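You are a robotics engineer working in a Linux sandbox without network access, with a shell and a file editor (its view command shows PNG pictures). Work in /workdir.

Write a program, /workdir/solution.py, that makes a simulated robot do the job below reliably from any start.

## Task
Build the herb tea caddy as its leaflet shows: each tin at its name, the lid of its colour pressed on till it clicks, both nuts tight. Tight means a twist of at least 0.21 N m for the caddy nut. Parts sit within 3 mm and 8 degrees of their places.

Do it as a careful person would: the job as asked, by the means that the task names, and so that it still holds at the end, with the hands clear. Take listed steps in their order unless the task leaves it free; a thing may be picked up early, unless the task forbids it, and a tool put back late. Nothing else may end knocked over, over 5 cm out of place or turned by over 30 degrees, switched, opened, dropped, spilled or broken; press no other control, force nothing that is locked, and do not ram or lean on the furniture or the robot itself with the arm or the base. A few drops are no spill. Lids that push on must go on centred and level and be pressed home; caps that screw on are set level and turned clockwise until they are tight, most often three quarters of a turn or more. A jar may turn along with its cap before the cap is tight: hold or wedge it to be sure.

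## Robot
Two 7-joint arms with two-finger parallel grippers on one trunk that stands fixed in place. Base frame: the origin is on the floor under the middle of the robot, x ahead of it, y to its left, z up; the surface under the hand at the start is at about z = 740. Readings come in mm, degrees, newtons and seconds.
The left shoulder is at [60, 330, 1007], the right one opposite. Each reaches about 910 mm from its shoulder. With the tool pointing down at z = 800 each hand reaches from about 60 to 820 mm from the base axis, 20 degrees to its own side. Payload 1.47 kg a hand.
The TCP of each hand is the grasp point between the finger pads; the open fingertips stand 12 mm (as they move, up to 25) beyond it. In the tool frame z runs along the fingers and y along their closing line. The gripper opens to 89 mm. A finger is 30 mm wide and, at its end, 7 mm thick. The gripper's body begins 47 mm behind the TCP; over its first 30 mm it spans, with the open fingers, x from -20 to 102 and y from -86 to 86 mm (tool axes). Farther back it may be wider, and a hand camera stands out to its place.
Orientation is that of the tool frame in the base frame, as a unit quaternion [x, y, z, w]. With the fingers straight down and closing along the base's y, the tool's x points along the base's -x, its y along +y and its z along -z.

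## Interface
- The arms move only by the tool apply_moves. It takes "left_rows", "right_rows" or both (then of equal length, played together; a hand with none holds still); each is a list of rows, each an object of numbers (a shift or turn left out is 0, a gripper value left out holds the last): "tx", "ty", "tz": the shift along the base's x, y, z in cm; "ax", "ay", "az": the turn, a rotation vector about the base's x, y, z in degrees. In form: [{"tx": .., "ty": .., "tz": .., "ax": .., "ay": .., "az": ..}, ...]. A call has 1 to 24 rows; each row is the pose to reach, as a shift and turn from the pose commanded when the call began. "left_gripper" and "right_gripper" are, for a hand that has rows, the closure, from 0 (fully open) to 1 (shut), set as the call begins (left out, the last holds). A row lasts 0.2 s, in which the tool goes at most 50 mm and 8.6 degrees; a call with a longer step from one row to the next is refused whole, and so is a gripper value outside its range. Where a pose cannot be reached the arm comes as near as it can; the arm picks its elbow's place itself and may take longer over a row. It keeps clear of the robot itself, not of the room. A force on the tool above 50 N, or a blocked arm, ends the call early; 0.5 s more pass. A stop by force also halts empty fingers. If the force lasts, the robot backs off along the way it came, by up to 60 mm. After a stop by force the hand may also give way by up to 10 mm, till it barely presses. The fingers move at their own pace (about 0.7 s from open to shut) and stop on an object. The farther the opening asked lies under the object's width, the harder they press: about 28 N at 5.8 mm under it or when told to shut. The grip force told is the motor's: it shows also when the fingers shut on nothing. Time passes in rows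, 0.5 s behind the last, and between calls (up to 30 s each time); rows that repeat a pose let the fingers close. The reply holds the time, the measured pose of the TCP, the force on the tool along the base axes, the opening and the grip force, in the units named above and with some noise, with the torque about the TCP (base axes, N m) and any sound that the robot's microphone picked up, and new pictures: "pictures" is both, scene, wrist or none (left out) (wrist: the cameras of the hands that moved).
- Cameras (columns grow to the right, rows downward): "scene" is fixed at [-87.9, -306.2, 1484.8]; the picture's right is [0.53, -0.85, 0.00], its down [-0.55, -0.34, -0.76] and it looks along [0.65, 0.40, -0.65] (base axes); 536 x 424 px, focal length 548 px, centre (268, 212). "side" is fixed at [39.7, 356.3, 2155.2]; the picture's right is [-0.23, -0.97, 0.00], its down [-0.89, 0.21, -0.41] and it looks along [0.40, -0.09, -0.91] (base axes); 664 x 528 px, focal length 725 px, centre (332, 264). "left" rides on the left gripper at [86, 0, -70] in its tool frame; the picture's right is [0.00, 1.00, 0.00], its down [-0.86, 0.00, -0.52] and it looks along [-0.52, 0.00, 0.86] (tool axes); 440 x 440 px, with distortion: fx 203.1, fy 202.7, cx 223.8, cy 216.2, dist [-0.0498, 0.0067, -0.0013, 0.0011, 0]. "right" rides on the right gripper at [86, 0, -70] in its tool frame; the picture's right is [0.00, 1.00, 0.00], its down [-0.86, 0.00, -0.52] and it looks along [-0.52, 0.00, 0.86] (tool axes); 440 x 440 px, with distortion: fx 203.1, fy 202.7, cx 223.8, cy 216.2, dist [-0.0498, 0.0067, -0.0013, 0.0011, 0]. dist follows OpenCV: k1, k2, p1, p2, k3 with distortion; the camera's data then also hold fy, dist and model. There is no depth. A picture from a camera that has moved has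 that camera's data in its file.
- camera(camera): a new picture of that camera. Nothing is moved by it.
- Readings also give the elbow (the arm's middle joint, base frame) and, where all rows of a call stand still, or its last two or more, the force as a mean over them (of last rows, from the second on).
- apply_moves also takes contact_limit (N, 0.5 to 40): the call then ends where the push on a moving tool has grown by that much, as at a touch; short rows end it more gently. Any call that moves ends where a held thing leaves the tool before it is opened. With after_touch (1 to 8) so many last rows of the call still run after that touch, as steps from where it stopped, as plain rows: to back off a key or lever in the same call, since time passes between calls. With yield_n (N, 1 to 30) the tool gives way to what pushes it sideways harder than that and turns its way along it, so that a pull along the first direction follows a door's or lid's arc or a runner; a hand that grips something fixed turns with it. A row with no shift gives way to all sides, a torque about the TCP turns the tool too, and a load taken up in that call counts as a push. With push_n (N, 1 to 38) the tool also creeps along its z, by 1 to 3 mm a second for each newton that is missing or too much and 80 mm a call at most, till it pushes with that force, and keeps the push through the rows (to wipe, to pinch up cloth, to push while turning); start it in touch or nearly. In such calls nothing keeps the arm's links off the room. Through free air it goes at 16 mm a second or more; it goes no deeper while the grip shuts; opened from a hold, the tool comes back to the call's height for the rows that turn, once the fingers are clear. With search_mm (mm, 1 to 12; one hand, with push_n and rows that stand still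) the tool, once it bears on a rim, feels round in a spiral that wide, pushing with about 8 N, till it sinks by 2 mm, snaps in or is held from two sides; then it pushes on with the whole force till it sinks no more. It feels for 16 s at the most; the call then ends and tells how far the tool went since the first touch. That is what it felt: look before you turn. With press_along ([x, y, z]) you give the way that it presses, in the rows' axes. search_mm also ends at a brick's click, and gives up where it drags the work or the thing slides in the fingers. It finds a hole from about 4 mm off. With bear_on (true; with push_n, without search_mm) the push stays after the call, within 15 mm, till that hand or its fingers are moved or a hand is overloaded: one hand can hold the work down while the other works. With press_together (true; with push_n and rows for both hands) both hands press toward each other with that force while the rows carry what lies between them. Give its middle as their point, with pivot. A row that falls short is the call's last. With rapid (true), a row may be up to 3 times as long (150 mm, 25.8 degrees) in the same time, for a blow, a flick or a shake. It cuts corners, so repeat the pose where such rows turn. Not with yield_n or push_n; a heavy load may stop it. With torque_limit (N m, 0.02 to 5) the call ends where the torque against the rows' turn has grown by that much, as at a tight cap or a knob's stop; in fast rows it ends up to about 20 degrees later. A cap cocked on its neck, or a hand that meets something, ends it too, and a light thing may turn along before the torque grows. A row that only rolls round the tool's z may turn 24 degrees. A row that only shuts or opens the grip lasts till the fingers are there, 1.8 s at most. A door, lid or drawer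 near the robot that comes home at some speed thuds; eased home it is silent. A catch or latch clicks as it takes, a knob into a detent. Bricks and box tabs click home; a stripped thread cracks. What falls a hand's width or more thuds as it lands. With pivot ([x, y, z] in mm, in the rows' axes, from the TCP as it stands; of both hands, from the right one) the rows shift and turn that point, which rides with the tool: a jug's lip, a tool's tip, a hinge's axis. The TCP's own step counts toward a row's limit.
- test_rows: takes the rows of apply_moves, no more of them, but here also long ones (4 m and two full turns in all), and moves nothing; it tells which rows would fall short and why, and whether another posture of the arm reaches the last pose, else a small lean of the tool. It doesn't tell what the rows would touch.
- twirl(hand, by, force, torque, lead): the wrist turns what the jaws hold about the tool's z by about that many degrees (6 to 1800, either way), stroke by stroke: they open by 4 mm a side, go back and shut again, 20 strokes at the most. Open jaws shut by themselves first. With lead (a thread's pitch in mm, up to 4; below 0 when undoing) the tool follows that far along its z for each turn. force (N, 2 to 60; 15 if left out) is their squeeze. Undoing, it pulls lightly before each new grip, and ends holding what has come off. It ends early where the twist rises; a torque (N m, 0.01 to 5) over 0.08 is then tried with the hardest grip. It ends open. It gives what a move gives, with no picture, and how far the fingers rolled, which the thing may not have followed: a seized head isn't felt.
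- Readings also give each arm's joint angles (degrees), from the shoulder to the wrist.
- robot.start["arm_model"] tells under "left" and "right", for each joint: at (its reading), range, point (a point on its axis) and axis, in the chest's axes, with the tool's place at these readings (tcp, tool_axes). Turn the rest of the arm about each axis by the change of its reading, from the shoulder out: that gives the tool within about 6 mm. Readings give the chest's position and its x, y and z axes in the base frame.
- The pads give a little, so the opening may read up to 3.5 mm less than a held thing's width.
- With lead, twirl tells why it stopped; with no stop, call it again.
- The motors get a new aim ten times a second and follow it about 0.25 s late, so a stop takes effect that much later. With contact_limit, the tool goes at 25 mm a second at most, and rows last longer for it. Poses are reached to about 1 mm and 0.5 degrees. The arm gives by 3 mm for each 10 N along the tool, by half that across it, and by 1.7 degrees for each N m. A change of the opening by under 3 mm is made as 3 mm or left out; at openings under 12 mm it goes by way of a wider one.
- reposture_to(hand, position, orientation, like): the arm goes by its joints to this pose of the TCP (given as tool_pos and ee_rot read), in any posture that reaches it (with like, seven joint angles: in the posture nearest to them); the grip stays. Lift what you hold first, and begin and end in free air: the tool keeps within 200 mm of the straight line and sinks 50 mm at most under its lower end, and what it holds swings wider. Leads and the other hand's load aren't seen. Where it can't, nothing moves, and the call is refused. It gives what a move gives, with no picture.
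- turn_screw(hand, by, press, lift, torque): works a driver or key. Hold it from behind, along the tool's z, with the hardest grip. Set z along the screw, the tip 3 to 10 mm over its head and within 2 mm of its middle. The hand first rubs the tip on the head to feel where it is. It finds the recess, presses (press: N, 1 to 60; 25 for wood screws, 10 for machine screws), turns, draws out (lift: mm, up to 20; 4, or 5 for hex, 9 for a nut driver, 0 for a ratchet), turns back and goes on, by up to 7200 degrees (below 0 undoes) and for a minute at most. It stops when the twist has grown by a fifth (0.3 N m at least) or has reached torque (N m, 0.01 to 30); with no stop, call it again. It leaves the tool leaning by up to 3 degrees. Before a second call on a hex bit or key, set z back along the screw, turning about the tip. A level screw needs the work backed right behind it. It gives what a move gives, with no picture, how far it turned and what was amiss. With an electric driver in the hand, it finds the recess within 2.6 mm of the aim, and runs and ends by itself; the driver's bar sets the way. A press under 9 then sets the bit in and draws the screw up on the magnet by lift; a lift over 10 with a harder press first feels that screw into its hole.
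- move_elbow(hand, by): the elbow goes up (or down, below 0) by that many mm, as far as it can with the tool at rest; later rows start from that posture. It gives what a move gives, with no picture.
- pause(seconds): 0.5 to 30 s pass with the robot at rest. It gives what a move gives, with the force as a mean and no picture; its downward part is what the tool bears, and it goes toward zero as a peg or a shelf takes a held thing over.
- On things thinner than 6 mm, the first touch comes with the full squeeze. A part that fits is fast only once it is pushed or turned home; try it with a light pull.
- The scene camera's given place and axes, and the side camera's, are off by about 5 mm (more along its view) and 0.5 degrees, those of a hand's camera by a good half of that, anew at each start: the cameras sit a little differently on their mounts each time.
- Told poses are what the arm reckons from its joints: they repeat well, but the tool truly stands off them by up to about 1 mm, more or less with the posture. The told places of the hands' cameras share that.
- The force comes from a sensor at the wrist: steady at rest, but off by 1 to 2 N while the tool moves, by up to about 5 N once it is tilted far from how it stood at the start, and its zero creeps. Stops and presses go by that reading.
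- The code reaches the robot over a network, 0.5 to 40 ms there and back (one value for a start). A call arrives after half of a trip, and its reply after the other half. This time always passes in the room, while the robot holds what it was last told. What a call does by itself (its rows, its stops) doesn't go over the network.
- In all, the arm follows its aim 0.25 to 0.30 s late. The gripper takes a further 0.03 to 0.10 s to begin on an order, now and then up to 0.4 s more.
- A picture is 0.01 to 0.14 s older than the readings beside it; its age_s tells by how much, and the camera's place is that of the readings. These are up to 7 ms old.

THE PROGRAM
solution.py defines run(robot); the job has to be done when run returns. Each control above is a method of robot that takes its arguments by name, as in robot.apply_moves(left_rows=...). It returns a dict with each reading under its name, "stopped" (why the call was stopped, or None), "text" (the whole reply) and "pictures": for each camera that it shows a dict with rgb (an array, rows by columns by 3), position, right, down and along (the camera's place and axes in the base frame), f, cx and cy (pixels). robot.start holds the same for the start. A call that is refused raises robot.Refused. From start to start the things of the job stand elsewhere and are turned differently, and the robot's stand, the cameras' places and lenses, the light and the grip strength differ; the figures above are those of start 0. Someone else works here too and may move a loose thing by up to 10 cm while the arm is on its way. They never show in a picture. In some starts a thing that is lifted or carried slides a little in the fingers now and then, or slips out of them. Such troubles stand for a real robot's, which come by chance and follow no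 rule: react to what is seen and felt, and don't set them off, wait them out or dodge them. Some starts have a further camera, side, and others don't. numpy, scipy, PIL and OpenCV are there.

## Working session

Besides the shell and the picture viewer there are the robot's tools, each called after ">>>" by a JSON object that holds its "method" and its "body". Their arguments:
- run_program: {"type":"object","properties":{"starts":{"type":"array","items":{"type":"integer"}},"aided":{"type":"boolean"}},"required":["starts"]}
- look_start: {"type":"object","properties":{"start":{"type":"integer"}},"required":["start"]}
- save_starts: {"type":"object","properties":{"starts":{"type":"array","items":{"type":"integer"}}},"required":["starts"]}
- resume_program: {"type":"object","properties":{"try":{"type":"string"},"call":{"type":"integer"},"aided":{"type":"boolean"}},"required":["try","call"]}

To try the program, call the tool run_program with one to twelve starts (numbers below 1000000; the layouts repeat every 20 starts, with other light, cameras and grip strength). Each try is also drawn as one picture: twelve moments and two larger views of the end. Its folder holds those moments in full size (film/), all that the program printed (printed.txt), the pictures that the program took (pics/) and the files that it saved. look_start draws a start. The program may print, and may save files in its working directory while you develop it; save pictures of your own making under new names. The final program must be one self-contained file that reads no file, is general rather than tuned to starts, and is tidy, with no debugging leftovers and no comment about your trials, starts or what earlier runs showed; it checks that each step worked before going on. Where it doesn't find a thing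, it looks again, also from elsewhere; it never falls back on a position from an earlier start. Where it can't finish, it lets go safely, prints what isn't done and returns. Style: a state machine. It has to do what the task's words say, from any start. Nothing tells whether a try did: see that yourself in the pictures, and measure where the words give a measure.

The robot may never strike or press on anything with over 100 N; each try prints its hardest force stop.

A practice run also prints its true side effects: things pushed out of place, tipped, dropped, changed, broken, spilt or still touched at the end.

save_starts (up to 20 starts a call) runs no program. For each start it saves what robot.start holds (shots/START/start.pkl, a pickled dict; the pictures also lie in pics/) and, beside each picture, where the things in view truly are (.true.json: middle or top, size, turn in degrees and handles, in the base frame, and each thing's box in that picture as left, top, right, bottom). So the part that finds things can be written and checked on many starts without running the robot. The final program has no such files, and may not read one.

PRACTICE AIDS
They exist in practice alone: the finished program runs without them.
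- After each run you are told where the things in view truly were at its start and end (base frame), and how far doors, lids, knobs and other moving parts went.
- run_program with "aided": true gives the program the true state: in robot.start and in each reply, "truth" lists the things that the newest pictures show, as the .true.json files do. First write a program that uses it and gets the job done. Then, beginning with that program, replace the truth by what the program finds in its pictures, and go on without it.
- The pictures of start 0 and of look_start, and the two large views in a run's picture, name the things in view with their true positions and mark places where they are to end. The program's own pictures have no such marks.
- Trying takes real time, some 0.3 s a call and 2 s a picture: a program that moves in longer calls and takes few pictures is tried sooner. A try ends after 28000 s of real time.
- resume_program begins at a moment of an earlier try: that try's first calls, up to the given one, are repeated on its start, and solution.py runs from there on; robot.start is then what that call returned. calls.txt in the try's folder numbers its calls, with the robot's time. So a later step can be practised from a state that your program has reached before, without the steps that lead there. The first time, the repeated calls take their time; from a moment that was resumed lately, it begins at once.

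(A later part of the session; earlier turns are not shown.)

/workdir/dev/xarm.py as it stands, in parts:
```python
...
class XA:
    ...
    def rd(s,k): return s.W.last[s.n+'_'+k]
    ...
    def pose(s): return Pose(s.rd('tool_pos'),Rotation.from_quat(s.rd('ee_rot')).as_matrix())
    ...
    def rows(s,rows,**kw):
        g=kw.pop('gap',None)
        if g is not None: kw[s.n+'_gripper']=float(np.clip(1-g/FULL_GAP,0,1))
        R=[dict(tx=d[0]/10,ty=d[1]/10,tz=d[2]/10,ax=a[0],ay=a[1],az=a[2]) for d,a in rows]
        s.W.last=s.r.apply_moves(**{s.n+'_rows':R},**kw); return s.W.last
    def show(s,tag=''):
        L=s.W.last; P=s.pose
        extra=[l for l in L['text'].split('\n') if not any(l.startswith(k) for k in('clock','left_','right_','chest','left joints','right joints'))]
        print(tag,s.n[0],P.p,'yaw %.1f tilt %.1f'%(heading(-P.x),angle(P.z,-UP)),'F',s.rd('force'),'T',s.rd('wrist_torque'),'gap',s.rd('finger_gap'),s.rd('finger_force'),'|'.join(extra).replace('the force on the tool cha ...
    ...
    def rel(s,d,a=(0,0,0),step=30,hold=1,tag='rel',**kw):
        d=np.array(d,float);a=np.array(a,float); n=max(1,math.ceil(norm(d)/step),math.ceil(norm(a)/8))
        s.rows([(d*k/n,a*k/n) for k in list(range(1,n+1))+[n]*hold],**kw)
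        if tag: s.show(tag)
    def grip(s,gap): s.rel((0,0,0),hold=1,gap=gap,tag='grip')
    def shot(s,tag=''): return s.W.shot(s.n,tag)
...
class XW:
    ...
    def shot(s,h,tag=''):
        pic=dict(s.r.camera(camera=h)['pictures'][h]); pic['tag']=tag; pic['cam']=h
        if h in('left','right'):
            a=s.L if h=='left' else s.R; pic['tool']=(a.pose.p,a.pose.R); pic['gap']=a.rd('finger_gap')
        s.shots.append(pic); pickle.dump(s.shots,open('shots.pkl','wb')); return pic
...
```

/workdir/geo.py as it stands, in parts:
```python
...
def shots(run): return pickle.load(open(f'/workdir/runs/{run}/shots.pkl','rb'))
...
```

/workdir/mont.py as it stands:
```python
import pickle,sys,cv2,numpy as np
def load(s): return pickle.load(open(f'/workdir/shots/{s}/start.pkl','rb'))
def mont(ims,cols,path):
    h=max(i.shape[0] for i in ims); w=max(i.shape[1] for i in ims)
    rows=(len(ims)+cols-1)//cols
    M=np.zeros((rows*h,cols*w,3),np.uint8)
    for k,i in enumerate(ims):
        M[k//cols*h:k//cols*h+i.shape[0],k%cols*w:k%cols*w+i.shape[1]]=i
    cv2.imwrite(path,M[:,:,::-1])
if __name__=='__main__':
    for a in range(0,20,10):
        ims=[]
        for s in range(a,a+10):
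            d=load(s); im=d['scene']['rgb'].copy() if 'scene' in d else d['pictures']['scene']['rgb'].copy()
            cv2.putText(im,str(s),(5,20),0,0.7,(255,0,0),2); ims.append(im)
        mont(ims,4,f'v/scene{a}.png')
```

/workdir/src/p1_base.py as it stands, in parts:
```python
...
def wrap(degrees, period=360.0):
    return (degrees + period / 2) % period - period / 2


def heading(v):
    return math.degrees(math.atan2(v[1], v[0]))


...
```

View /workdir/v/a.png

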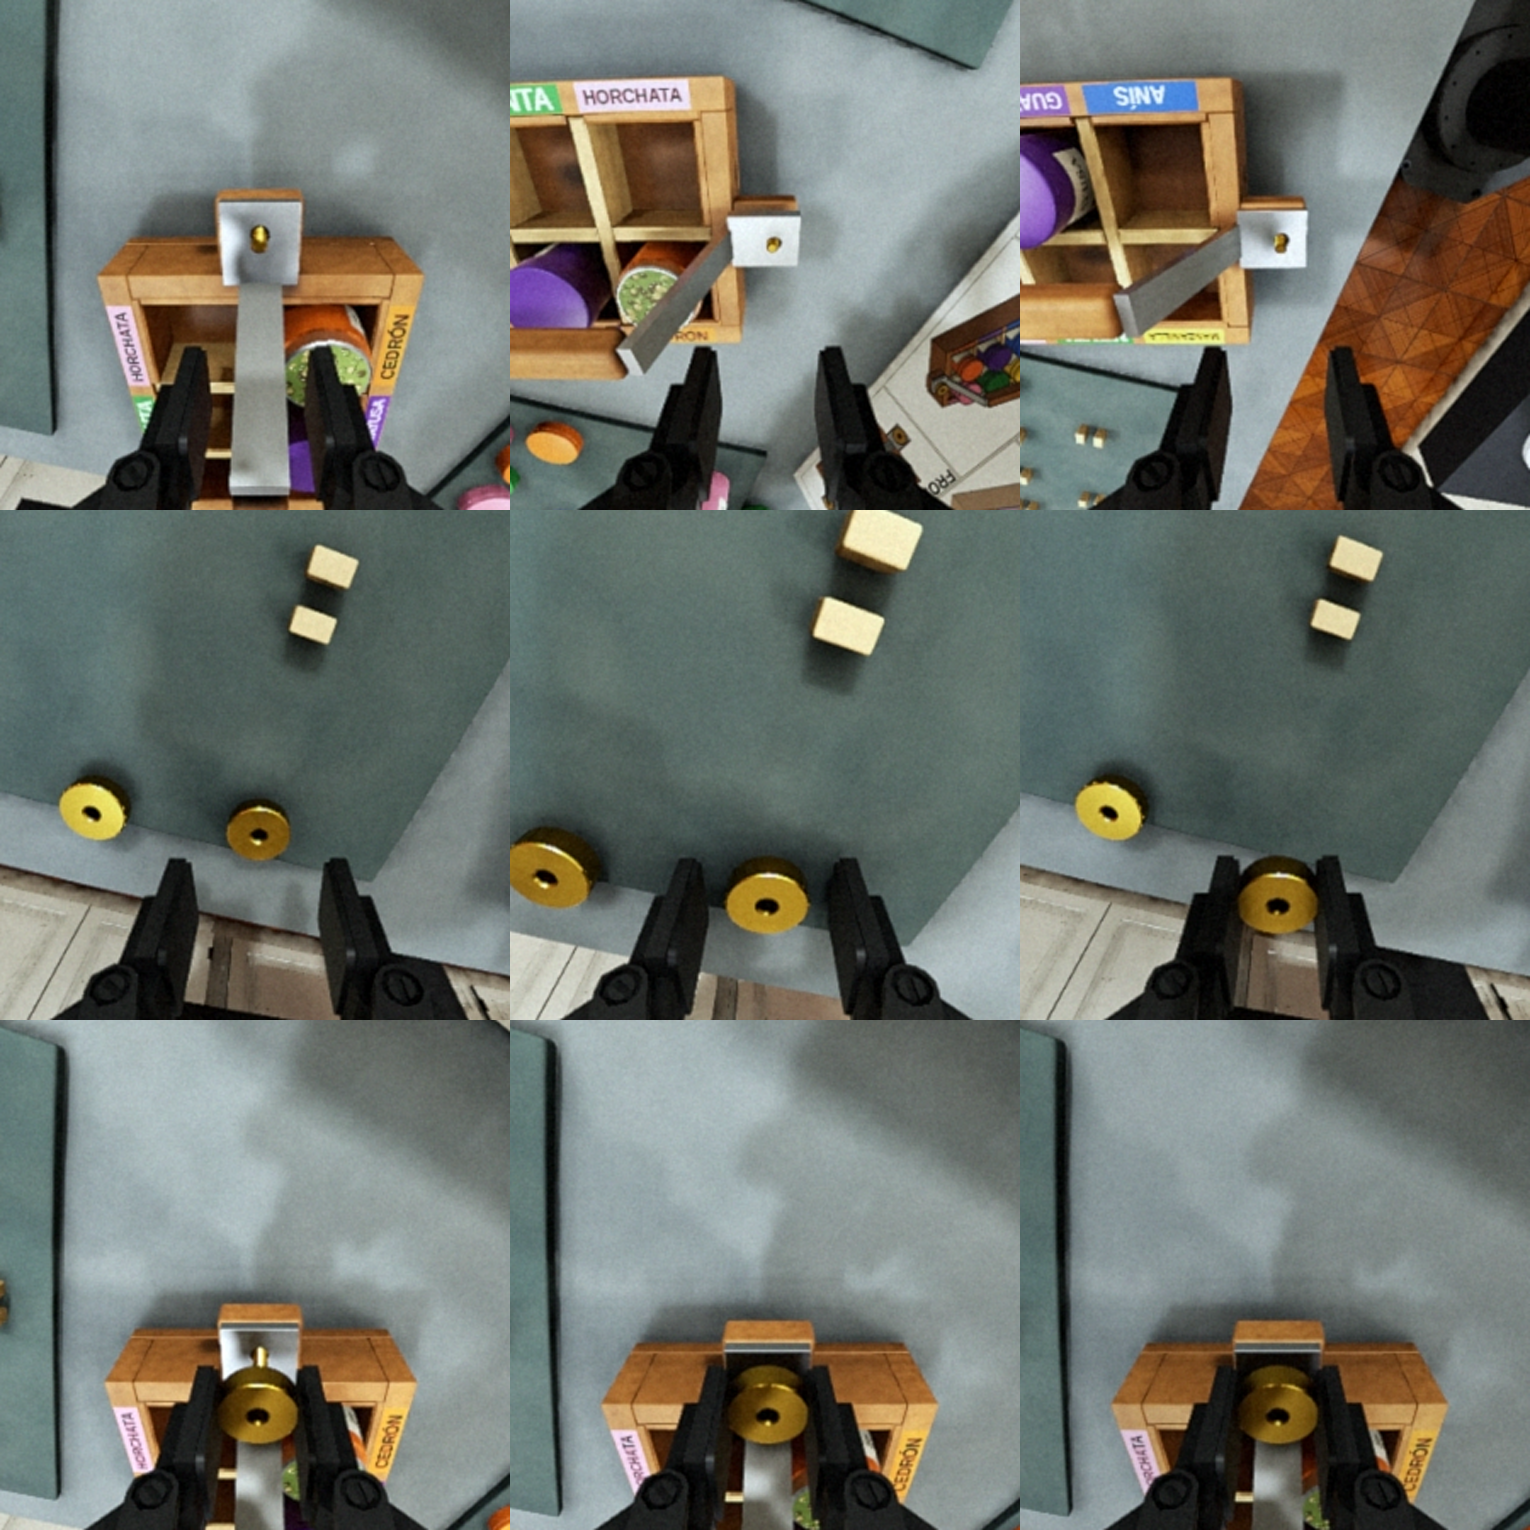

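```bash
cd /workdir && cat > dev/e9.py <<'EOF'
def run(robot):
    W=XW(robot); L,R=W.L,W.R
    L.show('start')
    L.rel((0,0,0),hold=3,push_n=4,tag='push')
    L.rel((0,0,0),(0,0,-35),push_n=4,tag='turn')
    L.shot('nut')
    for k in range(6):
        L.grip(35); L.rel((0,0,0),(0,0,70),tag='back'); L.grip(0)
        L.rel((0,0,0),(0,0,-70),push_n=4,tag='turn')
    L.rel((0,0,0),(0,0,35),gap=35,tag='back'); L.shot('nut')
    for by in(60,60,180):
        W.last=robot.twirl(hand='left',by=by,force=15,torque=0.3,lead=1.0); L.show('twirl'); L.shot('nut')
EOF
cat src/p1_base.py dev/xarm.py dev/e9.py > solution.py
```

```text
(no output)
```

>>> {"method": "resume_program", "body": {"try": "011_start0", "call": 201}}

```text
start 0: the program ran to its end; ended at 448 s after 35 calls; force stops 0; side effects: none; picture: runs/012_start0/film.png
truly, at the start (base frame, mm): herb caddy box middle [554.0, 237.0, 774.0], turned 18.0 degrees; long divider middle [547.0, 523.0, 767.0], turned -89.0 degrees; cross divider middle [626.0, 596.0, 767.0], turned -89.0 degrees; cross divider middle [628.0, 452.0, 767.0], turned -89.0 degrees; chamomile tin middle [705.0, -182.0, 779.0], turned -90.0 degrees; mint tin middle [769.0, -91.0, 774.0], turned 3.0 degrees; horchata tin middle [695.0, -31.0, 779.0], turned 87.0 degrees; aniseed tin middle [620.0, -254.0, 770.0], turned -97.0 degrees; guayusa tin middle [623.0, -100.0, 779.0], turned -90.0 degrees; verbena tin middle [608.0, 13.0, 779.0], turned 14.0 degrees; caddy handle middle [751.0, 571.0, 786.0], turned -114.0 degrees; yellow tin lid middle [471.0, -243.0, 753.0], turned -107.0 degrees; green tin lid middle [465.0, -100.0, 756.0], turned -90.0 degrees; pink tin lid middle [465.0, -18.0, 756.0],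 turned -90.0 degrees; blue tin lid middle [543.0, -182.0, 756.0], turned -90.0 degrees; purple tin lid middle [543.0, -100.0, 756.0], turned -90.0 degrees
truly, at the end (base frame, mm): herb caddy box middle [579.0, 220.0, 774.0], turned 0.0 degrees; long divider middle [580.0, 220.0, 770.0], turned 0.0 degrees; cross divider middle [549.0, 220.0, 770.0], turned -90.0 degrees; cross divider middle [610.0, 220.0, 770.0], turned -90.0 degrees; chamomile tin middle [705.0, -182.0, 779.0], turned -90.0 degrees; mint tin middle [769.0, -91.0, 774.0], turned 3.0 degrees; horchata tin middle [695.0, -31.0, 779.0], turned 87.0 degrees; aniseed tin middle [620.0, -254.0, 770.0], turned -97.0 degrees; guayusa tin middle [581.0, 191.0, 782.0], turned -110.0 degrees; verbena tin middle [640.0, 191.0, 782.0], turned -4.0 degrees; caddy handle middle [578.0, 220.0, 831.0], turned 0.0 degrees; yellow tin lid middle [471.0, -243.0, 753.0], turned -106.0 degrees; green tin lid middle [465.0, -100.0, 756.0], turned -90.0 degrees; pink tin lid middle [465.0, -18.0, 756.0], turned -90.0 degrees; blue tin lid middle [543.0, -182.0, 756.0], turned -90.0 degrees; purple tin lid middle [581.0, 191.0, 811.0], turned -108.0 degrees
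76.5 825.2] yaw -126.5 tilt 0.3 F [0.3, 0.3, 0.4] T [-0.03, 0.03, 0.0] gap 35.6 0.0 
grip l [671.  276.5 825.2] yaw -126.5 tilt 0.3 F [0.5, 0.2, 0.0] T [-0.02, 0.02, 0.0] gap 26.8 27.8 
turn l [671.  276.7 825. ] yaw 163.6 tilt 0.4 F [-2.1, 0.3, 3.6] T [-0.06, 0.06, 0.02] gap 26.8 27.6 
grip l [671.3 276.8 825.2] yaw 163.6 tilt 0.3 F [1.4, 0.5, 0.6] T [-0.02, -0.03, 0.02] gap 34.5 0.0 
back l [671.1 277.3 823.1] yaw -126.4 tilt 0.2 F [1.3, 2.4, -0.1] T [0.06, 0.0, -0.06] gap 34.8 0.6 
grip l [671.1 276.9 823.8] yaw -126.4 tilt 0.3 F [1.8, 2.1, 1.2] T [0.01, -0.03, 0.01] gap 26.8 27.6 
turn l [671.2 276.9 823.6] yaw 163.7 tilt 0.2 F [0.4, 1.6, 4.6] T [0.09, -0.04, 0.03] gap 26.8 27.6 
grip l [671.4 276.9 823.8] yaw 163.8 tilt 0.3 F [1.8, 0.8, 0.6] T [0.01, -0.03, 0.01] gap 35.6 0.0 
back l [671.3 277.4 821.7] yaw -126.6 tilt 0.1 F [1.2, 2.1, 1.8] T [0.06, 0.01, -0.06] gap 35.6 0.3 
grip l [671.5 277.3 821.8] yaw -126.5 tilt 0.3 F [1.4, 2.7, 1.9] T [0.03, -0.02, 0.0] gap 26.8 28.4 
turn l [671.8 276.6 821.7] yaw 163.7 tilt 0.3 F [0.6, 1.7, 4.9] T [-0.05, 0.11, 0.02] gap 26.8 28.3 
grip l [672.2 276.6 822.1] yaw 163.8 tilt 0.3 F [2.3, 0.4, 1.0] T [0.01, -0.02, 0.02] gap 34.5 0.1 
back l [671.7 277.9 820.6] yaw -126.3 tilt 0.2 F [1.3, 1.9, 3.7] T [0.06, 0.03, -0.05] gap 34.8 0.5 
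grip l [671.8 277.8 821.1] yaw -126.1 tilt 0.3 F [-0.6, 1.8, 5.4] T [0.05, 0.06, -0.02] gap 26.8 27.8 
turn l [672.2 276.5 821.2] yaw 163.7 tilt 0.3 F [4.4, 0.7, 3.9] T [-0.1, 0.18, 0.04] gap 26.8 27.9 
grip l [672.5 276.2 821.4] yaw 163.7 tilt 0.3 F [2.2, 0.1, 0.6] T [-0.02, -0.01, 0.03] gap 35.6 0.1 
back l [672.1 277.2 820.6] yaw -126.5 tilt 0.1 F [1.4, 1.6, 3.5] T [0.04, 0.08, -0.04] gap 35.2 0.4 
grip l [671.7 277.6 821.2] yaw -126.4 tilt 0.3 F [0.5, 1.6, 5.1] T [0.02, 0.08, -0.01] gap 26.8 28.0 
turn l [672.3 276.3 821.3] yaw 163.6 tilt 0.5 F [5.3, 1.1, 2.5] T [-0.08, 0.09, 0.03] gap 26.8 27.7 
back l [670.4 276.4 818.7] yaw -161.5 tilt 0.2 F [0.2, 0.1, -0.2] T [-0.01, 0.02, 0.0] gap 35.6 0.0 
twirl l [672.6 276.5 821.4] yaw 138.6 tilt 0.3 F [2.2, 0.2, 1.7] T [0.01, 0.02, -0.01] gap 40.8 0.0 fingers rolled: 60.0|strokes: 1
twirl l [673.  279.5 823.4] yaw 119.0 tilt 0.5 F [6.5, 2.2, -3.9] T [0.09, -0.01, 0.04] gap 38.4 0.1 fingers rolled: 12.0|strokes: 2|stopped: the twist at the wrist rose to the torque asked for
twirl l [666.8 277.9 828.6] yaw 176.1 tilt 0.9 F [0.0, 0.2, 0.0] T [-0.04, -0.01, 0.01] gap 0.0 22.9 fingers rolled: 121.0|strokes: 3|stopped: the grip shut on nothing
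```

```bash
cd /workdir && cat runs/012_start0/printed.txt; python -c "
import cv2,pickle
from mont import mont
S=pickle.load(open('runs/012_start0/shots.pkl','rb'))
mont([cv2.resize(p['rgb'][120:340,110:330],None,fx=2,fy=2,interpolation=cv2.INTER_CUBIC) for p in S[:9]],3,'v/a.png')"; tail -9 runs/012_start0/calls.txt
```

```text
start l [670.6 276.2 830.4] yaw -161.7 tilt 0.1 F [0.1, -0.2, 0.3] T [0.01, 0.03, -0.01] gap 26.8 28.1 stopped in row 9 (left hand): TOUCH
push l [670.6 276.2 830.4] yaw -161.7 tilt 0.1 F [-1.6, -0.2, 3.6] T [0.0, 0.06, -0.02] gap 26.8 28.1 
turn l [670.5 276.7 830.3] yaw 163.6 tilt 0.2 F [-1.2, -0.1, 3.3] T [-0.01, 0.08, 0.02] gap 26.8 28.0 
grip l [670.6 276.7 828.2] yaw 163.6 tilt 0.2 F [0.1, 0.0, 0.0] T [-0.01, 0.0, 0.0] gap 34.8 0.0 
back l [670.9 276.4 827.7] yaw -126.5 tilt 0.1 F [0.0, 0.1, 0.2] T [-0.01, -0.01, 0.0] gap 34.8 0.0 
grip l [671.  276.3 827.7] yaw -126.5 tilt 0.1 F [0.7, 0.0, 0.2] T [-0.03, -0.01, -0.01] gap 26.4 27.8 
turn l [670.8 276.9 827.6] yaw 163.3 tilt 0.1 F [-2.8, -0.2, 5.0] T [0.01, 0.08, 0.03] gap 26.4 28.0 
grip l [670.8 276.9 827.6] yaw 163.4 tilt 0.1 F [0.0, -0.1, 0.2] T [0.02, -0.01, 0.01] gap 35.6 0.0 
back l [671.  276.5 825.2] yaw -126.5 tilt 0.3 F [0.3, 0.3, 0.4] T [-0.03, 0.03, 0.0] gap 35.6 0.0 
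grip l [671.  276.5 825.2] yaw -126.5 tilt 0.3 F [0.5, 0.2, 0.0] T [-0.02, 0.02, 0.0] gap 26.8 27.8 
turn l [671.  276.7 825. ] yaw 163.6 tilt 0.4 F [-2.1, 0.3, 3.6] T [-0.06, 0.06, 0.02] gap 26.8 27.6 
grip l [671.3 276.8 825.2] yaw 163.6 tilt 0.3 F [1.4, 0.5, 0.6] T [-0.02, -0.03, 0.02] gap 34.5 0.0 
back l [671.1 277.3 823.1] yaw -126.4 tilt 0.2 F [1.3, 2.4, -0.1] T [0.06, 0.0, -0.06] gap 34.8 0.6 
grip l [671.1 276.9 823.8] yaw -126.4 tilt 0.3 F [1.8, 2.1, 1.2] T [0.01, -0.03, 0.01] gap 26.8 27.6 
turn l [671.2 276.9 823.6] yaw 163.7 tilt 0.2 F [0.4, 1.6, 4.6] T [0.09, -0.04, 0.03] gap 26.8 27.6 
grip l [671.4 276.9 823.8] yaw 163.8 tilt 0.3 F [1.8, 0.8, 0.6] T [0.01, -0.03, 0.01] gap 35.6 0.0 
back l [671.3 277.4 821.7] yaw -126.6 tilt 0.1 F [1.2, 2.1, 1.8] T [0.06, 0.01, -0.06] gap 35.6 0.3 
grip l [671.5 277.3 821.8] yaw -126.5 tilt 0.3 F [1.4, 2.7, 1.9] T [0.03, -0.02, 0.0] gap 26.8 28.4 
turn l [671.8 276.6 821.7] yaw 163.7 tilt 0.3 F [0.6, 1.7, 4.9] T [-0.05, 0.11, 0.02] gap 26.8 28.3 
grip l [672.2 276.6 822.1] yaw 163.8 tilt 0.3 F [2.3, 0.4, 1.0] T [0.01, -0.02, 0.02] gap 34.5 0.1 
back l [671.7 277.9 820.6] yaw -126.3 tilt 0.2 F [1.3, 1.9, 3.7] T [0.06, 0.03, -0.05] gap 34.8 0.5 
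grip l [671.8 277.8 821.1] yaw -126.1 tilt 0.3 F [-0.6, 1.8, 5.4] T [0.05, 0.06, -0.02] gap 26.8 27.8 
turn l [672.2 276.5 821.2] yaw 163.7 tilt 0.3 F [4.4, 0.7, 3.9] T [-0.1, 0.18, 0.04] gap 26.8 27.9 
grip l [672.5 276.2 821.4] yaw 163.7 tilt 0.3 F [2.2, 0.1, 0.6] T [-0.02, -0.01, 0.03] gap 35.6 0.1 
back l [672.1 277.2 820.6] yaw -126.5 tilt 0.1 F [1.4, 1.6, 3.5] T [0.04, 0.08, -0.04] gap 35.2 0.4 
grip l [671.7 277.6 821.2] yaw -126.4 tilt 0.3 F [0.5, 1.6, 5.1] T [0.02, 0.08, -0.01] gap 26.8 28.0 
turn l [672.3 276.3 821.3] yaw 163.6 tilt 0.5 F [5.3, 1.1, 2.5] T [-0.08, 0.09, 0.03] gap 26.8 27.7 
back l [670.4 276.4 818.7] yaw -161.5 tilt 0.2 F [0.2, 0.1, -0.2] T [-0.01, 0.02, 0.0] gap 35.6 0.0 
twirl l [672.6 276.5 821.4] yaw 138.6 tilt 0.3 F [2.2, 0.2, 1.7] T [0.01, 0.02, -0.01] gap 40.8 0.0 fingers rolled: 60.0|strokes: 1
twirl l [673.  279.5 823.4] yaw 119.0 tilt 0.5 F [6.5, 2.2, -3.9] T [0.09, -0.01, 0.04] gap 38.4 0.1 fingers rolled: 12.0|strokes: 2|stopped: the twist at the wrist rose to the torque asked for
twirl l [666.8 277.9 828.6] yaw 176.1 tilt 0.9 F [0.0, 0.2, 0.0] T [-0.04, -0.01, 0.01] gap 0.0 22.9 fingers rolled: 121.0|strokes: 3|stopped: the grip shut on nothing
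228 372.5 s apply_moves
229 375.1 s apply_moves
230 375.1 s camera
231 382.6 s twirl
232 382.6 s camera
233 395.5 s twirl
234 395.5 s camera
235 448.1 s twirl
236 448.1 s camera
```

View /workdir/v/a.png

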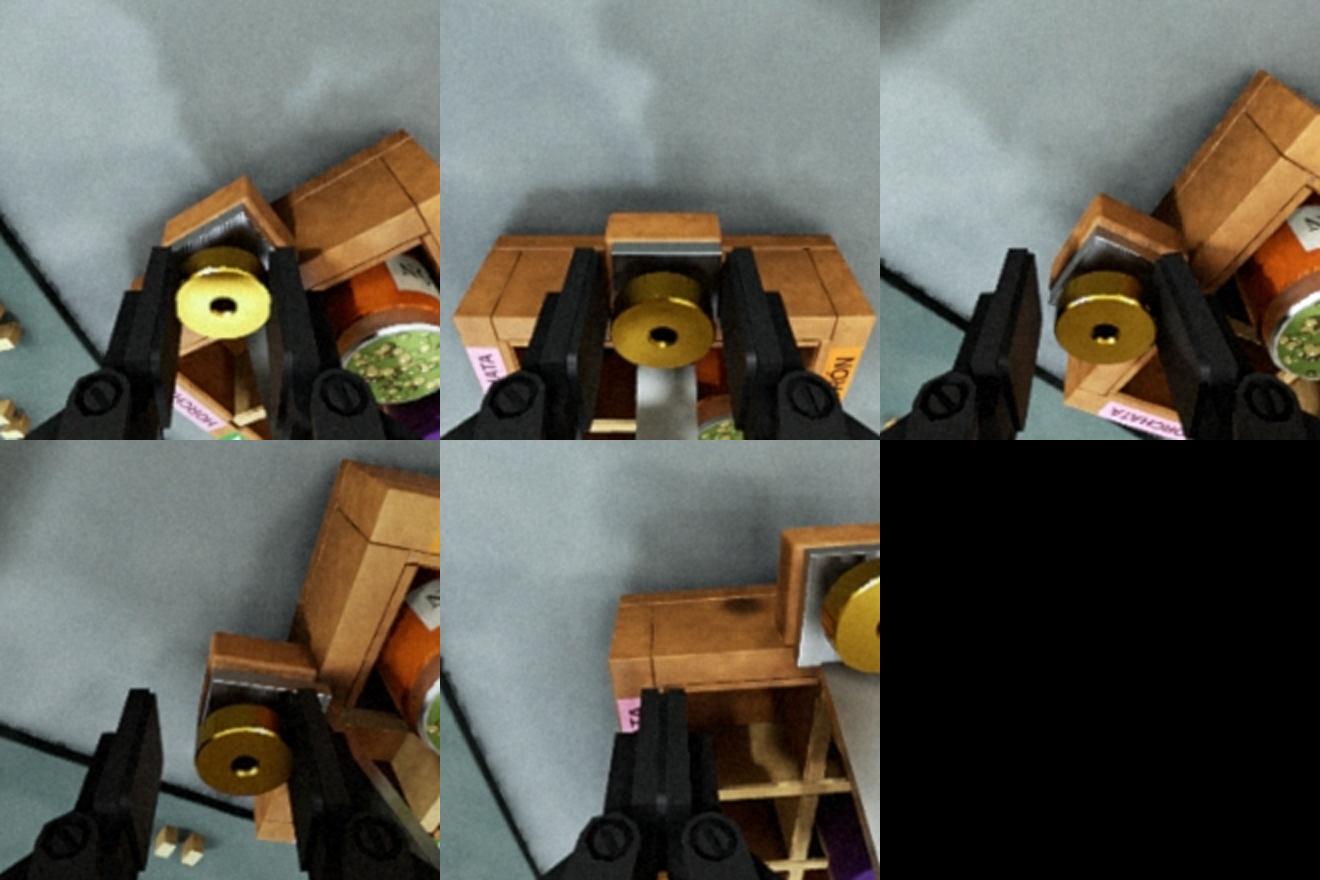

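```bash
cd /workdir && cat > dev/e9.py <<'EOF'
def run(robot):
    W=XW(robot); L,R=W.L,W.R
    L.show('start'); P0=L.pose
    L.rel((0,0,0),(0,0,-27),push_n=4,tag='turn')
    z=P0.p[2]
    for k in range(60):
        d=P0.p*[1,1,0]+[0,0,z]-L.pose.p
        if k==0: d[2]+=2
        if k%4: d=d*0
        L.rows([(d,(0,0,0))]*3+[(d,(0,0,54*i/3)) for i in(1,2,3)],gap=34)
        L.rows([((0,0,0),(0,0,0))]*3,gap=0); t0=L.rd('wrist_torque')[2]
        L.rows([((0,0,-.15*i/8),(0,0,-54*i/8)) for i in list(range(1,9))+[8,8]],torque_limit=.3); z-=.15
        L.show('%d t0 %.2f'%(k,t0))
        if k%12==0: L.shot('nut')
        if W.last['stopped'] or L.rd('wrist_torque')[2]>.15: break
    L.shot('nut')
    L.rel((0,0,0),hold=3,tag='still')
    for k in range(10):
        L.rel((0,0,0),(0,0,-1),hold=3,tag='more')
EOF
cat src/p1_base.py dev/xarm.py dev/e9.py > solution.py
```

```text
(no output)
```

>>> {"method": "resume_program", "body": {"try": "011_start0", "call": 201}}

```text
start 0: the program ran to its end; ended at 593 s after 143 calls; force stops 0; side effects: caddy nut1 is still touched; picture: runs/013_start0/film.png
truly, at the start (base frame, mm): herb caddy box middle [554.0, 237.0, 774.0], turned 18.0 degrees; long divider middle [547.0, 523.0, 767.0], turned -89.0 degrees; cross divider middle [626.0, 596.0, 767.0], turned -89.0 degrees; cross divider middle [628.0, 452.0, 767.0], turned -89.0 degrees; chamomile tin middle [705.0, -182.0, 779.0], turned -90.0 degrees; mint tin middle [769.0, -91.0, 774.0], turned 3.0 degrees; horchata tin middle [695.0, -31.0, 779.0], turned 87.0 degrees; aniseed tin middle [620.0, -254.0, 770.0], turned -97.0 degrees; guayusa tin middle [623.0, -100.0, 779.0], turned -90.0 degrees; verbena tin middle [608.0, 13.0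, 779.0], turned 14.0 degrees; caddy handle middle [751.0, 571.0, 786.0], turned -114.0 degrees; yellow tin lid middle [471.0, -243.0, 753.0], turned -107.0 degrees; green tin lid middle [465.0, -100.0, 756.0], turned -90.0 degrees; pink tin lid middle [465.0, -18.0, 756.0], turned -90.0 degrees; blue tin lid middle [543.0, -182.0, 756.0], turned -90.0 degrees; purple tin lid middle [543.0, -100.0, 756.0], turned -90.0 degrees
truly, at the end (base frame, mm): herb caddy box middle [556.0, 238.0, 774.0], turned 18.0 degrees; long divider middle [556.0, 238.0, 770.0], turned 18.0 degrees; cross divider middle [528.0, 229.0, 770.0], turned -72.0 degrees; cross divider middle [585.0, 247.0, 770.0], turned -72.0 degrees; chamomile tin middle [705.0, -182.0, 779.0], turned -90.0 degrees; mint tin middle [769.0, -91.0, 774.0], turned 3.0 degrees; horchata tin middle [695.0, -31.0, 779.0], turned 87.0 degrees; aniseed tin middle [620.0, -254.0, 770.0], turned -97.0 degrees; guayusa tin middle [566.0, 210.0, 782.0], turned -93.0 degrees; verbena tin middle [622.0, 228.0, 782.0], turned 13.0 degrees; caddy handle middle [555.0, 237.0, 831.0], turned 18.0 degrees; yellow tin lid middle [471.0, -243.0, 753.0], turned -106.0 degrees; green tin lid middle [465.0, -100.0, 756.0], turned -90.0 degrees; pink tin lid middle [465.0, -18.0, 756.0], turned -90.0 degrees; blue tin lid middle [543.0, -182.0, 756.0], turned -90.0 degrees; purple tin lid middle [566.0, 210.0, 811.0], turned -90.0 degrees
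[670.7 276.2 825.8] yaw 171.7 tilt 0.4 F [-6.5, 3.9, 2.5] T [0.11, 0.06, 0.03] gap 26.8 27.9 
31 t0 0.01 l [670.6 276.2 825.3] yaw 171.7 tilt 0.4 F [-5.6, 3.4, 2.2] T [0.14, 0.1, 0.03] gap 27.9 27.6 
32 t0 0.03 l [670.4 276.3 825.7] yaw 171.7 tilt 0.3 F [-6.3, 3.9, 2.5] T [0.13, 0.07, 0.02] gap 26.8 28.2 
33 t0 0.01 l [670.3 276.2 825.4] yaw 171.9 tilt 0.4 F [-5.8, 4.0, 2.5] T [0.13, 0.13, 0.03] gap 27.9 28.3 
34 t0 0.02 l [671.2 276.  825.9] yaw 171.6 tilt 0.4 F [-2.0, 3.8, 1.4] T [0.09, 0.13, 0.01] gap 26.8 28.7 
35 t0 0.01 l [670.8 276.2 825.5] yaw 171.9 tilt 0.3 F [-3.7, 4.4, 1.8] T [0.08, 0.11, 0.03] gap 27.9 28.5 
36 t0 0.02 l [670.5 276.1 825.4] yaw 172.0 tilt 0.3 F [-3.3, 4.8, 1.6] T [0.12, 0.14, 0.03] gap 26.8 28.1 
37 t0 0.01 l [670.9 276.2 824.4] yaw 172.1 tilt 0.3 F [-3.6, 4.7, 1.6] T [0.06, 0.14, 0.03] gap 27.9 28.0 
38 t0 0.01 l [670.7 276.5 825.3] yaw 171.7 tilt 0.3 F [-3.6, 4.7, 1.7] T [0.09, 0.14, 0.03] gap 26.4 28.6 
39 t0 0.00 l [670.5 276.4 824.5] yaw 172.0 tilt 0.3 F [-3.5, 4.7, 1.6] T [0.09, 0.13, 0.04] gap 27.9 28.3 
40 t0 0.02 l [670.7 276.1 824.5] yaw 171.9 tilt 0.4 F [-3.4, 5.0, 2.2] T [0.1, 0.15, 0.04] gap 27.9 27.9 
41 t0 -0.01 l [671.2 275.6 824.5] yaw -171.1 tilt 0.3 F [-0.3, 0.9, 0.6] T [-0.02, 0.07, -0.14] gap 26.4 27.8 stopped in row 6 (left hand): the torque grew by the amount asked; the commanded pose is now the measured one
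still l [671.2 275.6 824.5] yaw -170.8 tilt 0.2 F [1.2, 0.5, 0.0] T [0.08, 0.13, -0.08] gap 26.4 28.1 
more l [671.2 275.6 824.5] yaw -171.1 tilt 0.3 F [0.6, 0.5, -0.1] T [-0.16, 0.08, 0.26] gap 26.4 28.3 
more l [671.2 275.6 824.5] yaw -172.1 tilt 0.3 F [0.2, 0.1, -0.3] T [0.0, 0.04, 0.3] gap 26.8 27.9 
more l [671.2 275.7 824.5] yaw -173.1 tilt 0.3 F [-0.1, 0.3, 0.1] T [-0.01, 0.06, 0.29] gap 26.8 28.4 
more l [671.2 275.7 824.5] yaw -174.0 tilt 0.4 F [0.2, 0.1, 0.1] T [0.06, 0.05, 0.31] gap 26.8 27.9 
more l [671.2 275.7 824.5] yaw -175.0 tilt 0.4 F [0.3, 0.2, 0.0] T [-0.19, 0.07, 0.16] gap 26.8 28.3 
more l [671.2 275.8 824.5] yaw -176.4 tilt 0.4 F [0.5, 0.2, 0.2] T [0.06, 0.04, 0.3] gap 26.8 27.8 
more l [671.2 275.8 824.4] yaw -177.0 tilt 0.4 F [0.5, -0.1, 0.3] T [0.18, 0.01, 0.15] gap 26.8 28.5 
more l [671.2 275.8 824.4] yaw -178.2 tilt 0.4 F [1.0, -0.1, 0.1] T [0.07, 0.02, 0.11] gap 26.8 28.5 
more l [671.2 275.8 824.4] yaw -179.0 tilt 0.4 F [0.6, -0.1, 0.2] T [0.03, 0.0, 0.13] gap 26.8 27.7 
more l [671.2 275.8 824.4] yaw 179.9 tilt 0.5 F [0.5, 0.6, 0.4] T [-0.23, 0.14, 0.37] gap 26.8 28.0
```

```bash
cd /workdir && head -36 runs/013_start0/printed.txt | cut -c1-140; python -c "
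import cv2,pickle
from mont import mont
S=pickle.load(open('runs/013_start0/shots.pkl','rb'))
mont([cv2.resize(p['rgb'][120:340,110:330],None,fx=2,fy=2,interpolation=cv2.INTER_CUBIC) for p in S[:9]],3,'v/a.png')"; tail -9 runs/013_start0/calls.txt
```

```text
start l [670.6 276.2 830.4] yaw -161.7 tilt 0.1 F [0.1, -0.2, 0.3] T [0.01, 0.03, -0.01] gap 26.8 28.1 stopped in row 9 (left hand): TOUCH
turn l [670.5 276.5 830.3] yaw 171.4 tilt 0.2 F [-1.6, 0.0, 3.2] T [-0.04, 0.06, 0.03] gap 26.8 28.1 
0 t0 0.02 l [670.5 276.6 829.8] yaw 171.7 tilt 0.0 F [-1.6, 1.7, 0.5] T [0.0, 0.03, 0.02] gap 27.9 27.6 
1 t0 -0.02 l [670.9 276.6 829.7] yaw 171.5 tilt 0.1 F [0.1, 0.3, 0.0] T [-0.01, 0.02, 0.0] gap 26.8 28.0 
2 t0 0.02 l [670.7 276.6 829.3] yaw 171.6 tilt 0.0 F [0.0, 0.4, -0.1] T [-0.03, 0.01, -0.01] gap 27.9 27.9 
3 t0 0.03 l [671.4 276.7 829.9] yaw 171.4 tilt 0.4 F [3.4, 1.8, 0.0] T [0.01, 0.0, 0.02] gap 26.8 27.9 
4 t0 -0.02 l [669.3 277.1 829. ] yaw 171.6 tilt 0.1 F [-3.1, 2.4, 0.6] T [0.13, 0.08, 0.02] gap 27.9 28.6 
5 t0 0.01 l [669.4 277.2 829. ] yaw 171.4 tilt 0.3 F [-2.0, 1.5, 0.2] T [-0.07, 0.02, 0.01] gap 26.8 27.9 
6 t0 0.03 l [669.6 277.  828.8] yaw 171.3 tilt 0.3 F [-1.9, 1.9, -0.2] T [0.02, 0.03, 0.0] gap 27.9 28.1 
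7 t0 0.00 l [669.8 277.  829.1] yaw 171.5 tilt 0.2 F [-2.6, 2.4, 0.4] T [-0.04, 0.05, 0.03] gap 26.8 27.4 
8 t0 0.02 l [669.9 277.2 829.2] yaw 171.6 tilt 0.2 F [-3.1, 2.2, 0.5] T [0.16, 0.08, 0.03] gap 27.9 28.0 
9 t0 0.00 l [669.3 277.2 828.7] yaw 171.7 tilt 0.3 F [-3.8, 2.5, 0.6] T [0.07, 0.19, 0.02] gap 26.8 27.4 
10 t0 0.02 l [670.2 277.2 828.6] yaw 171.7 tilt 0.1 F [-0.5, 3.1, -0.2] T [0.17, 0.13, 0.02] gap 27.9 28.2 
11 t0 0.02 l [669.6 277.1 828.9] yaw 171.5 tilt 0.3 F [-4.4, 3.1, 0.9] T [0.13, 0.11, 0.02] gap 26.8 28.2 
12 t0 0.02 l [670.3 277.  827.4] yaw 172.0 tilt 0.5 F [-4.4, 3.4, 0.2] T [0.17, 0.06, 0.02] gap 27.6 27.7 
13 t0 0.03 l [670.6 277.3 827.6] yaw 171.6 tilt 0.3 F [-3.7, 2.6, 0.1] T [0.18, 0.06, 0.03] gap 26.8 27.4 
14 t0 0.02 l [670.2 277.2 827.7] yaw 171.6 tilt 0.5 F [-5.5, 3.7, 1.5] T [0.15, 0.07, 0.02] gap 27.9 27.9 
15 t0 0.04 l [670.2 277.1 827.5] yaw 171.9 tilt 0.5 F [-5.8, 3.6, 1.6] T [0.19, 0.02, 0.03] gap 26.8 27.9 
16 t0 0.02 l [670.7 276.8 828.1] yaw 171.7 tilt 0.4 F [-3.4, 4.3, 0.9] T [0.16, 0.08, 0.02] gap 26.8 27.5 
17 t0 0.02 l [670.  276.7 828.2] yaw 171.9 tilt 0.6 F [-6.4, 4.2, 2.3] T [0.12, 0.11, 0.03] gap 27.6 28.1 
18 t0 0.02 l [669.9 276.8 828. ] yaw 171.7 tilt 0.5 F [-5.4, 3.1, 2.0] T [0.19, 0.07, 0.03] gap 27.9 28.0 
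19 t0 0.00 l [669.9 277.  827.9] yaw 171.9 tilt 0.4 F [-6.9, 4.2, 2.6] T [0.09, 0.08, 0.04] gap 26.4 28.3 
20 t0 0.01 l [671.3 275.8 827.4] yaw 172.1 tilt 0.6 F [-4.9, 4.6, 1.8] T [0.14, 0.1, 0.03] gap 27.9 27.8 
21 t0 0.04 l [671.3 275.7 827.4] yaw 171.9 tilt 0.5 F [-5.1, 3.3, 1.8] T [0.15, 0.04, 0.03] gap 26.8 27.9 
22 t0 0.02 l [670.7 276.1 827.4] yaw 171.9 tilt 0.4 F [-6.5, 4.2, 2.4] T [0.09, 0.11, 0.03] gap 27.6 27.9 
23 t0 0.03 l [670.8 275.7 827. ] yaw 171.7 tilt 0.5 F [-5.4, 3.6, 1.8] T [0.16, 0.09, 0.03] gap 27.9 28.0 
24 t0 0.00 l [671.3 276.  826.4] yaw 171.7 tilt 0.5 F [-4.4, 3.4, 2.2] T [0.09, 0.13, 0.02] gap 26.8 28.0 
25 t0 0.02 l [671.5 275.9 826.9] yaw 172.1 tilt 0.4 F [-5.2, 3.4, 1.5] T [0.17, 0.09, 0.01] gap 27.9 28.0 
26 t0 0.03 l [670.7 276.1 826.3] yaw 171.9 tilt 0.4 F [-5.6, 3.6, 2.0] T [0.14, 0.08, 0.03] gap 26.4 27.7 
27 t0 0.01 l [671.2 276.2 826.6] yaw 171.7 tilt 0.4 F [-5.0, 3.3, 1.8] T [0.16, 0.08, 0.02] gap 27.9 27.4 
28 t0 0.01 l [670.9 276.  825.9] yaw 171.9 tilt 0.4 F [-4.5, 2.8, 1.1] T [0.15, 0.08, 0.03] gap 26.8 28.0 
29 t0 0.01 l [670.5 276.2 825.9] yaw 171.7 tilt 0.4 F [-5.6, 3.7, 2.2] T [0.16, 0.11, 0.01] gap 27.9 27.6 
30 t0 0.01 l [670.7 276.2 825.8] yaw 171.7 tilt 0.4 F [-6.5, 3.9, 2.5] T [0.11, 0.06, 0.03] gap 26.8 27.9 
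31 t0 0.01 l [670.6 276.2 825.3] yaw 171.7 tilt 0.4 F [-5.6, 3.4, 2.2] T [0.14, 0.1, 0.03] gap 27.9 27.6 
32 t0 0.03 l [670.4 276.3 825.7] yaw 171.7 tilt 0.3 F [-6.3, 3.9, 2.5] T [0.13, 0.07, 0.02] gap 26.8 28.2 
33 t0 0.01 l [670.3 276.2 825.4] yaw 171.9 tilt 0.4 F [-5.8, 4.0, 2.5] T [0.13, 0.13, 0.03] gap 27.9 28.3 
336 583.0 s apply_moves
337 584.3 s apply_moves
338 585.6 s apply_moves
339 586.9 s apply_moves
340 588.2 s apply_moves
341 589.5 s apply_moves
342 590.8 s apply_moves
343 592.1 s apply_moves
344 593.5 s apply_moves
```

```bash
cd /workdir && cat > dev/e10.py <<'EOF'
def run(robot):
    W=XW(robot); L,R=W.L,W.R
    L.show('start'); P0=L.pose
    def back():
        d=P0.p-L.pose.p; a=wrap(198.3+25-heading(-L.pose.x)); L.rows([(d,(0,0,0))]*3+[(d,(0,0,a*i/3)) for i in(1,2,3,3)],gap=34); L.show('back')
    back(); L.grip(0)
    for k in range(8): L.rel((0,0,0),(0,0,-.5),hold=6,tag='more')
    for tq in(.25,.35,.5):
        back()
        W.last=robot.twirl(hand='left',by=20,force=40,torque=tq); L.show('twirl')
    back(); L.grip(0); L.rel((0,0,0),(0,0,-25),hold=1,tag='slip');  L.rel((0,0,0),hold=6,tag='still')
    for k in range(14): L.rel((0,0,0),(0,0,1),hold=4,tag='undo')
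EOF
cat src/p1_base.py dev/xarm.py dev/e10.py > solution.py; sed -n '328,336p' runs/013_start0/calls.txt
```

```text
328 570.8 s apply_moves
329 573.3 s apply_moves
330 575.6 s apply_moves
331 576.9 s apply_moves
332 579.0 s apply_moves
333 579.0 s camera
334 580.3 s apply_moves
335 581.6 s apply_moves
336 583.0 s apply_moves
```

>>> {"method": "resume_program", "body": {"try": "013_start0", "call": 333}}

```text
start 0: the program ran to its end; ended at 661 s after 34 calls; force stops 0; side effects: caddy nut1 is still touched; picture: runs/014_start0/film.png
truly, at the start (base frame, mm): herb caddy box middle [554.0, 237.0, 774.0], turned 18.0 degrees; long divider middle [547.0, 523.0, 767.0], turned -89.0 degrees; cross divider middle [626.0, 596.0, 767.0], turned -89.0 degrees; cross divider middle [628.0, 452.0, 767.0], turned -89.0 degrees; chamomile tin middle [705.0, -182.0, 779.0], turned -90.0 degrees; mint tin middle [769.0, -91.0, 774.0], turned 3.0 degrees; horchata tin middle [695.0, -31.0, 779.0], turned 87.0 degrees; aniseed tin middle [620.0, -254.0, 770.0], turned -97.0 degrees; guayusa tin middle [623.0, -100.0, 779.0], turned -90.0 degrees; verbena tin middle [608.0, 13.0, 779.0], turned 14.0 degrees; caddy handle middle [751.0, 571.0, 786.0], turned -114.0 degrees; yellow tin lid middle [471.0, -243.0, 753.0], turned -107.0 degrees; green tin lid middle [465.0, -100.0, 756.0], turned -90.0 degrees; pink tin lid middle [465.0, -18.0, 756.0], turned -90.0 degrees; blue tin lid middle [543.0, -182.0, 756.0], turned -90.0 degrees; purple tin lid middle [543.0, -100.0, 756.0], turned -90.0 degrees
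truly, at the end (base frame, mm): herb caddy box middle [555.0, 238.0, 774.0], turned 18.0 degrees; long divider middle [556.0, 239.0, 770.0], turned 18.0 degrees; cross divider middle [527.0, 229.0, 770.0], turned -72.0 degrees; cross divider middle [584.0, 248.0, 770.0], turned -72.0 degrees; chamomile tin middle [705.0, -182.0, 779.0], turned -90.0 degrees; mint tin middle [769.0, -91.0, 774.0], turned 3.0 degrees; horchata tin middle [695.0, -31.0, 779.0], turned 87.0 degrees; aniseed tin middle [620.0, -254.0, 770.0], turned -97.0 degrees; guayusa tin middle [566.0, 211.0, 782.0], turned -92.0 degrees; verbena tin middle [622.0, 229.0, 782.0], turned 14.0 degrees; caddy handle middle [555.0, 237.0, 831.0], turned 18.0 degrees; yellow tin lid middle [471.0, -243.0, 753.0], turned -106.0 degrees; green tin lid middle [465.0, -100.0, 756.0], turned -90.0 degrees; pink tin lid middle [465.0, -18.0, 756.0], turned -90.0 degrees; blue tin lid middle [543.0, -182.0, 756.0], turned -90.0 degrees; purple tin lid middle [566.0, 211.0, 811.0], turned -90.0 degrees
 [-0.02, 0.03, 0.0] gap 40.8 0.0 fingers rolled: 1.0|strokes: 2|stopped: the twist at the wrist rose to the torque asked for
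back l [671.6 276.5 824.5] yaw -137.0 tilt 0.3 F [0.1, -0.1, 0.3] T [0.0, 0.01, 0.0] gap 34.1 0.1 
twirl l [671.9 276.6 824.6] yaw -142.8 tilt 0.5 F [0.1, -0.2, 0.6] T [0.03, 0.01, 0.0] gap 40.8 0.0 fingers rolled: 1.0|strokes: 2|stopped: the twist at the wrist rose to the torque asked for
back l [671.3 275.6 824.5] yaw -136.9 tilt 0.5 F [0.1, 0.1, 0.4] T [-0.01, 0.02, -0.01] gap 34.1 0.0 
twirl l [671.3 275.4 824.5] yaw -156.7 tilt 0.3 F [0.1, 0.0, 0.3] T [0.0, 0.02, 0.0] gap 40.8 0.1 fingers rolled: 20.0|strokes: 1
back l [670.7 275.5 824. ] yaw -136.9 tilt 0.3 F [0.2, 0.1, 0.4] T [-0.02, 0.03, 0.01] gap 34.1 0.0 
grip l [670.7 275.4 824. ] yaw -137.0 tilt 0.3 F [-1.1, -0.3, 1.6] T [0.01, 0.03, 0.07] gap 27.2 28.0 
slip l [670.8 276.6 824. ] yaw -161.4 tilt 0.4 F [0.5, 0.2, 0.4] T [0.11, 0.02, 0.21] gap 27.9 27.8 
still l [670.8 276.5 824. ] yaw -161.6 tilt 0.4 F [0.7, 0.5, 0.3] T [0.18, 0.01, 0.05] gap 27.9 27.6 
undo l [670.8 276.5 824. ] yaw -161.1 tilt 0.5 F [0.8, 2.7, 0.4] T [-0.08, 0.01, -0.12] gap 27.9 28.3 
undo l [670.9 276.5 824. ] yaw -160.1 tilt 0.5 F [2.1, 1.8, 0.4] T [0.13, -0.01, -0.08] gap 27.9 28.1 
undo l [670.7 276.4 824. ] yaw -159.3 tilt 0.6 F [2.5, 2.2, 0.3] T [-0.13, -0.03, -0.07] gap 27.9 27.8 
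undo l [671.  276.4 824. ] yaw -157.7 tilt 0.7 F [-0.5, 2.4, 0.5] T [0.06, 0.01, -0.18] gap 27.9 27.4 
undo l [670.8 276.3 824. ] yaw -156.9 tilt 0.6 F [2.0, 2.2, 0.3] T [0.12, -0.02, -0.1] gap 27.9 27.5 
undo l [670.9 276.4 824. ] yaw -156.0 tilt 0.5 F [-0.3, 0.7, 0.5] T [0.05, -0.03, 0.04] gap 27.9 28.4 
undo l [670.8 276.3 824. ] yaw -155.0 tilt 0.3 F [-0.1, 0.2, 0.4] T [-0.1, 0.01, 0.02] gap 27.6 27.2 
undo l [670.8 276.3 824. ] yaw -153.9 tilt 0.2 F [-0.4, -0.1, 0.5] T [0.14, 0.01, -0.06] gap 27.6 28.0 
undo l [670.8 276.3 823.9] yaw -153.0 tilt 0.1 F [-0.2, 0.1, 0.3] T [-0.14, -0.02, 0.04] gap 27.6 28.2 
undo l [670.8 276.3 823.9] yaw -152.0 tilt 0.1 F [0.0, -0.3, 0.3] T [0.1, 0.03, -0.09] gap 27.6 27.6 
undo l [670.6 276.1 823.9] yaw -150.9 tilt 0.5 F [-0.3, -0.1, 0.6] T [-0.05, -0.03, 0.08] gap 27.6 27.9 
undo l [670.6 276.1 823.9] yaw -149.9 tilt 0.4 F [-0.2, 0.2, 0.6] T [-0.19, -0.03, 0.02] gap 27.6 28.1 
undo l [670.6 276.1 823.9] yaw -148.8 tilt 0.4 F [-0.3, -0.3, 0.6] T [0.07, 0.0, 0.03] gap 27.2 28.1 
undo l [670.5 276.  823.6] yaw -147.8 tilt 0.4 F [-0.4, -0.2, 0.5] T [0.03, -0.04, 0.09] gap 27.2 27.6
```

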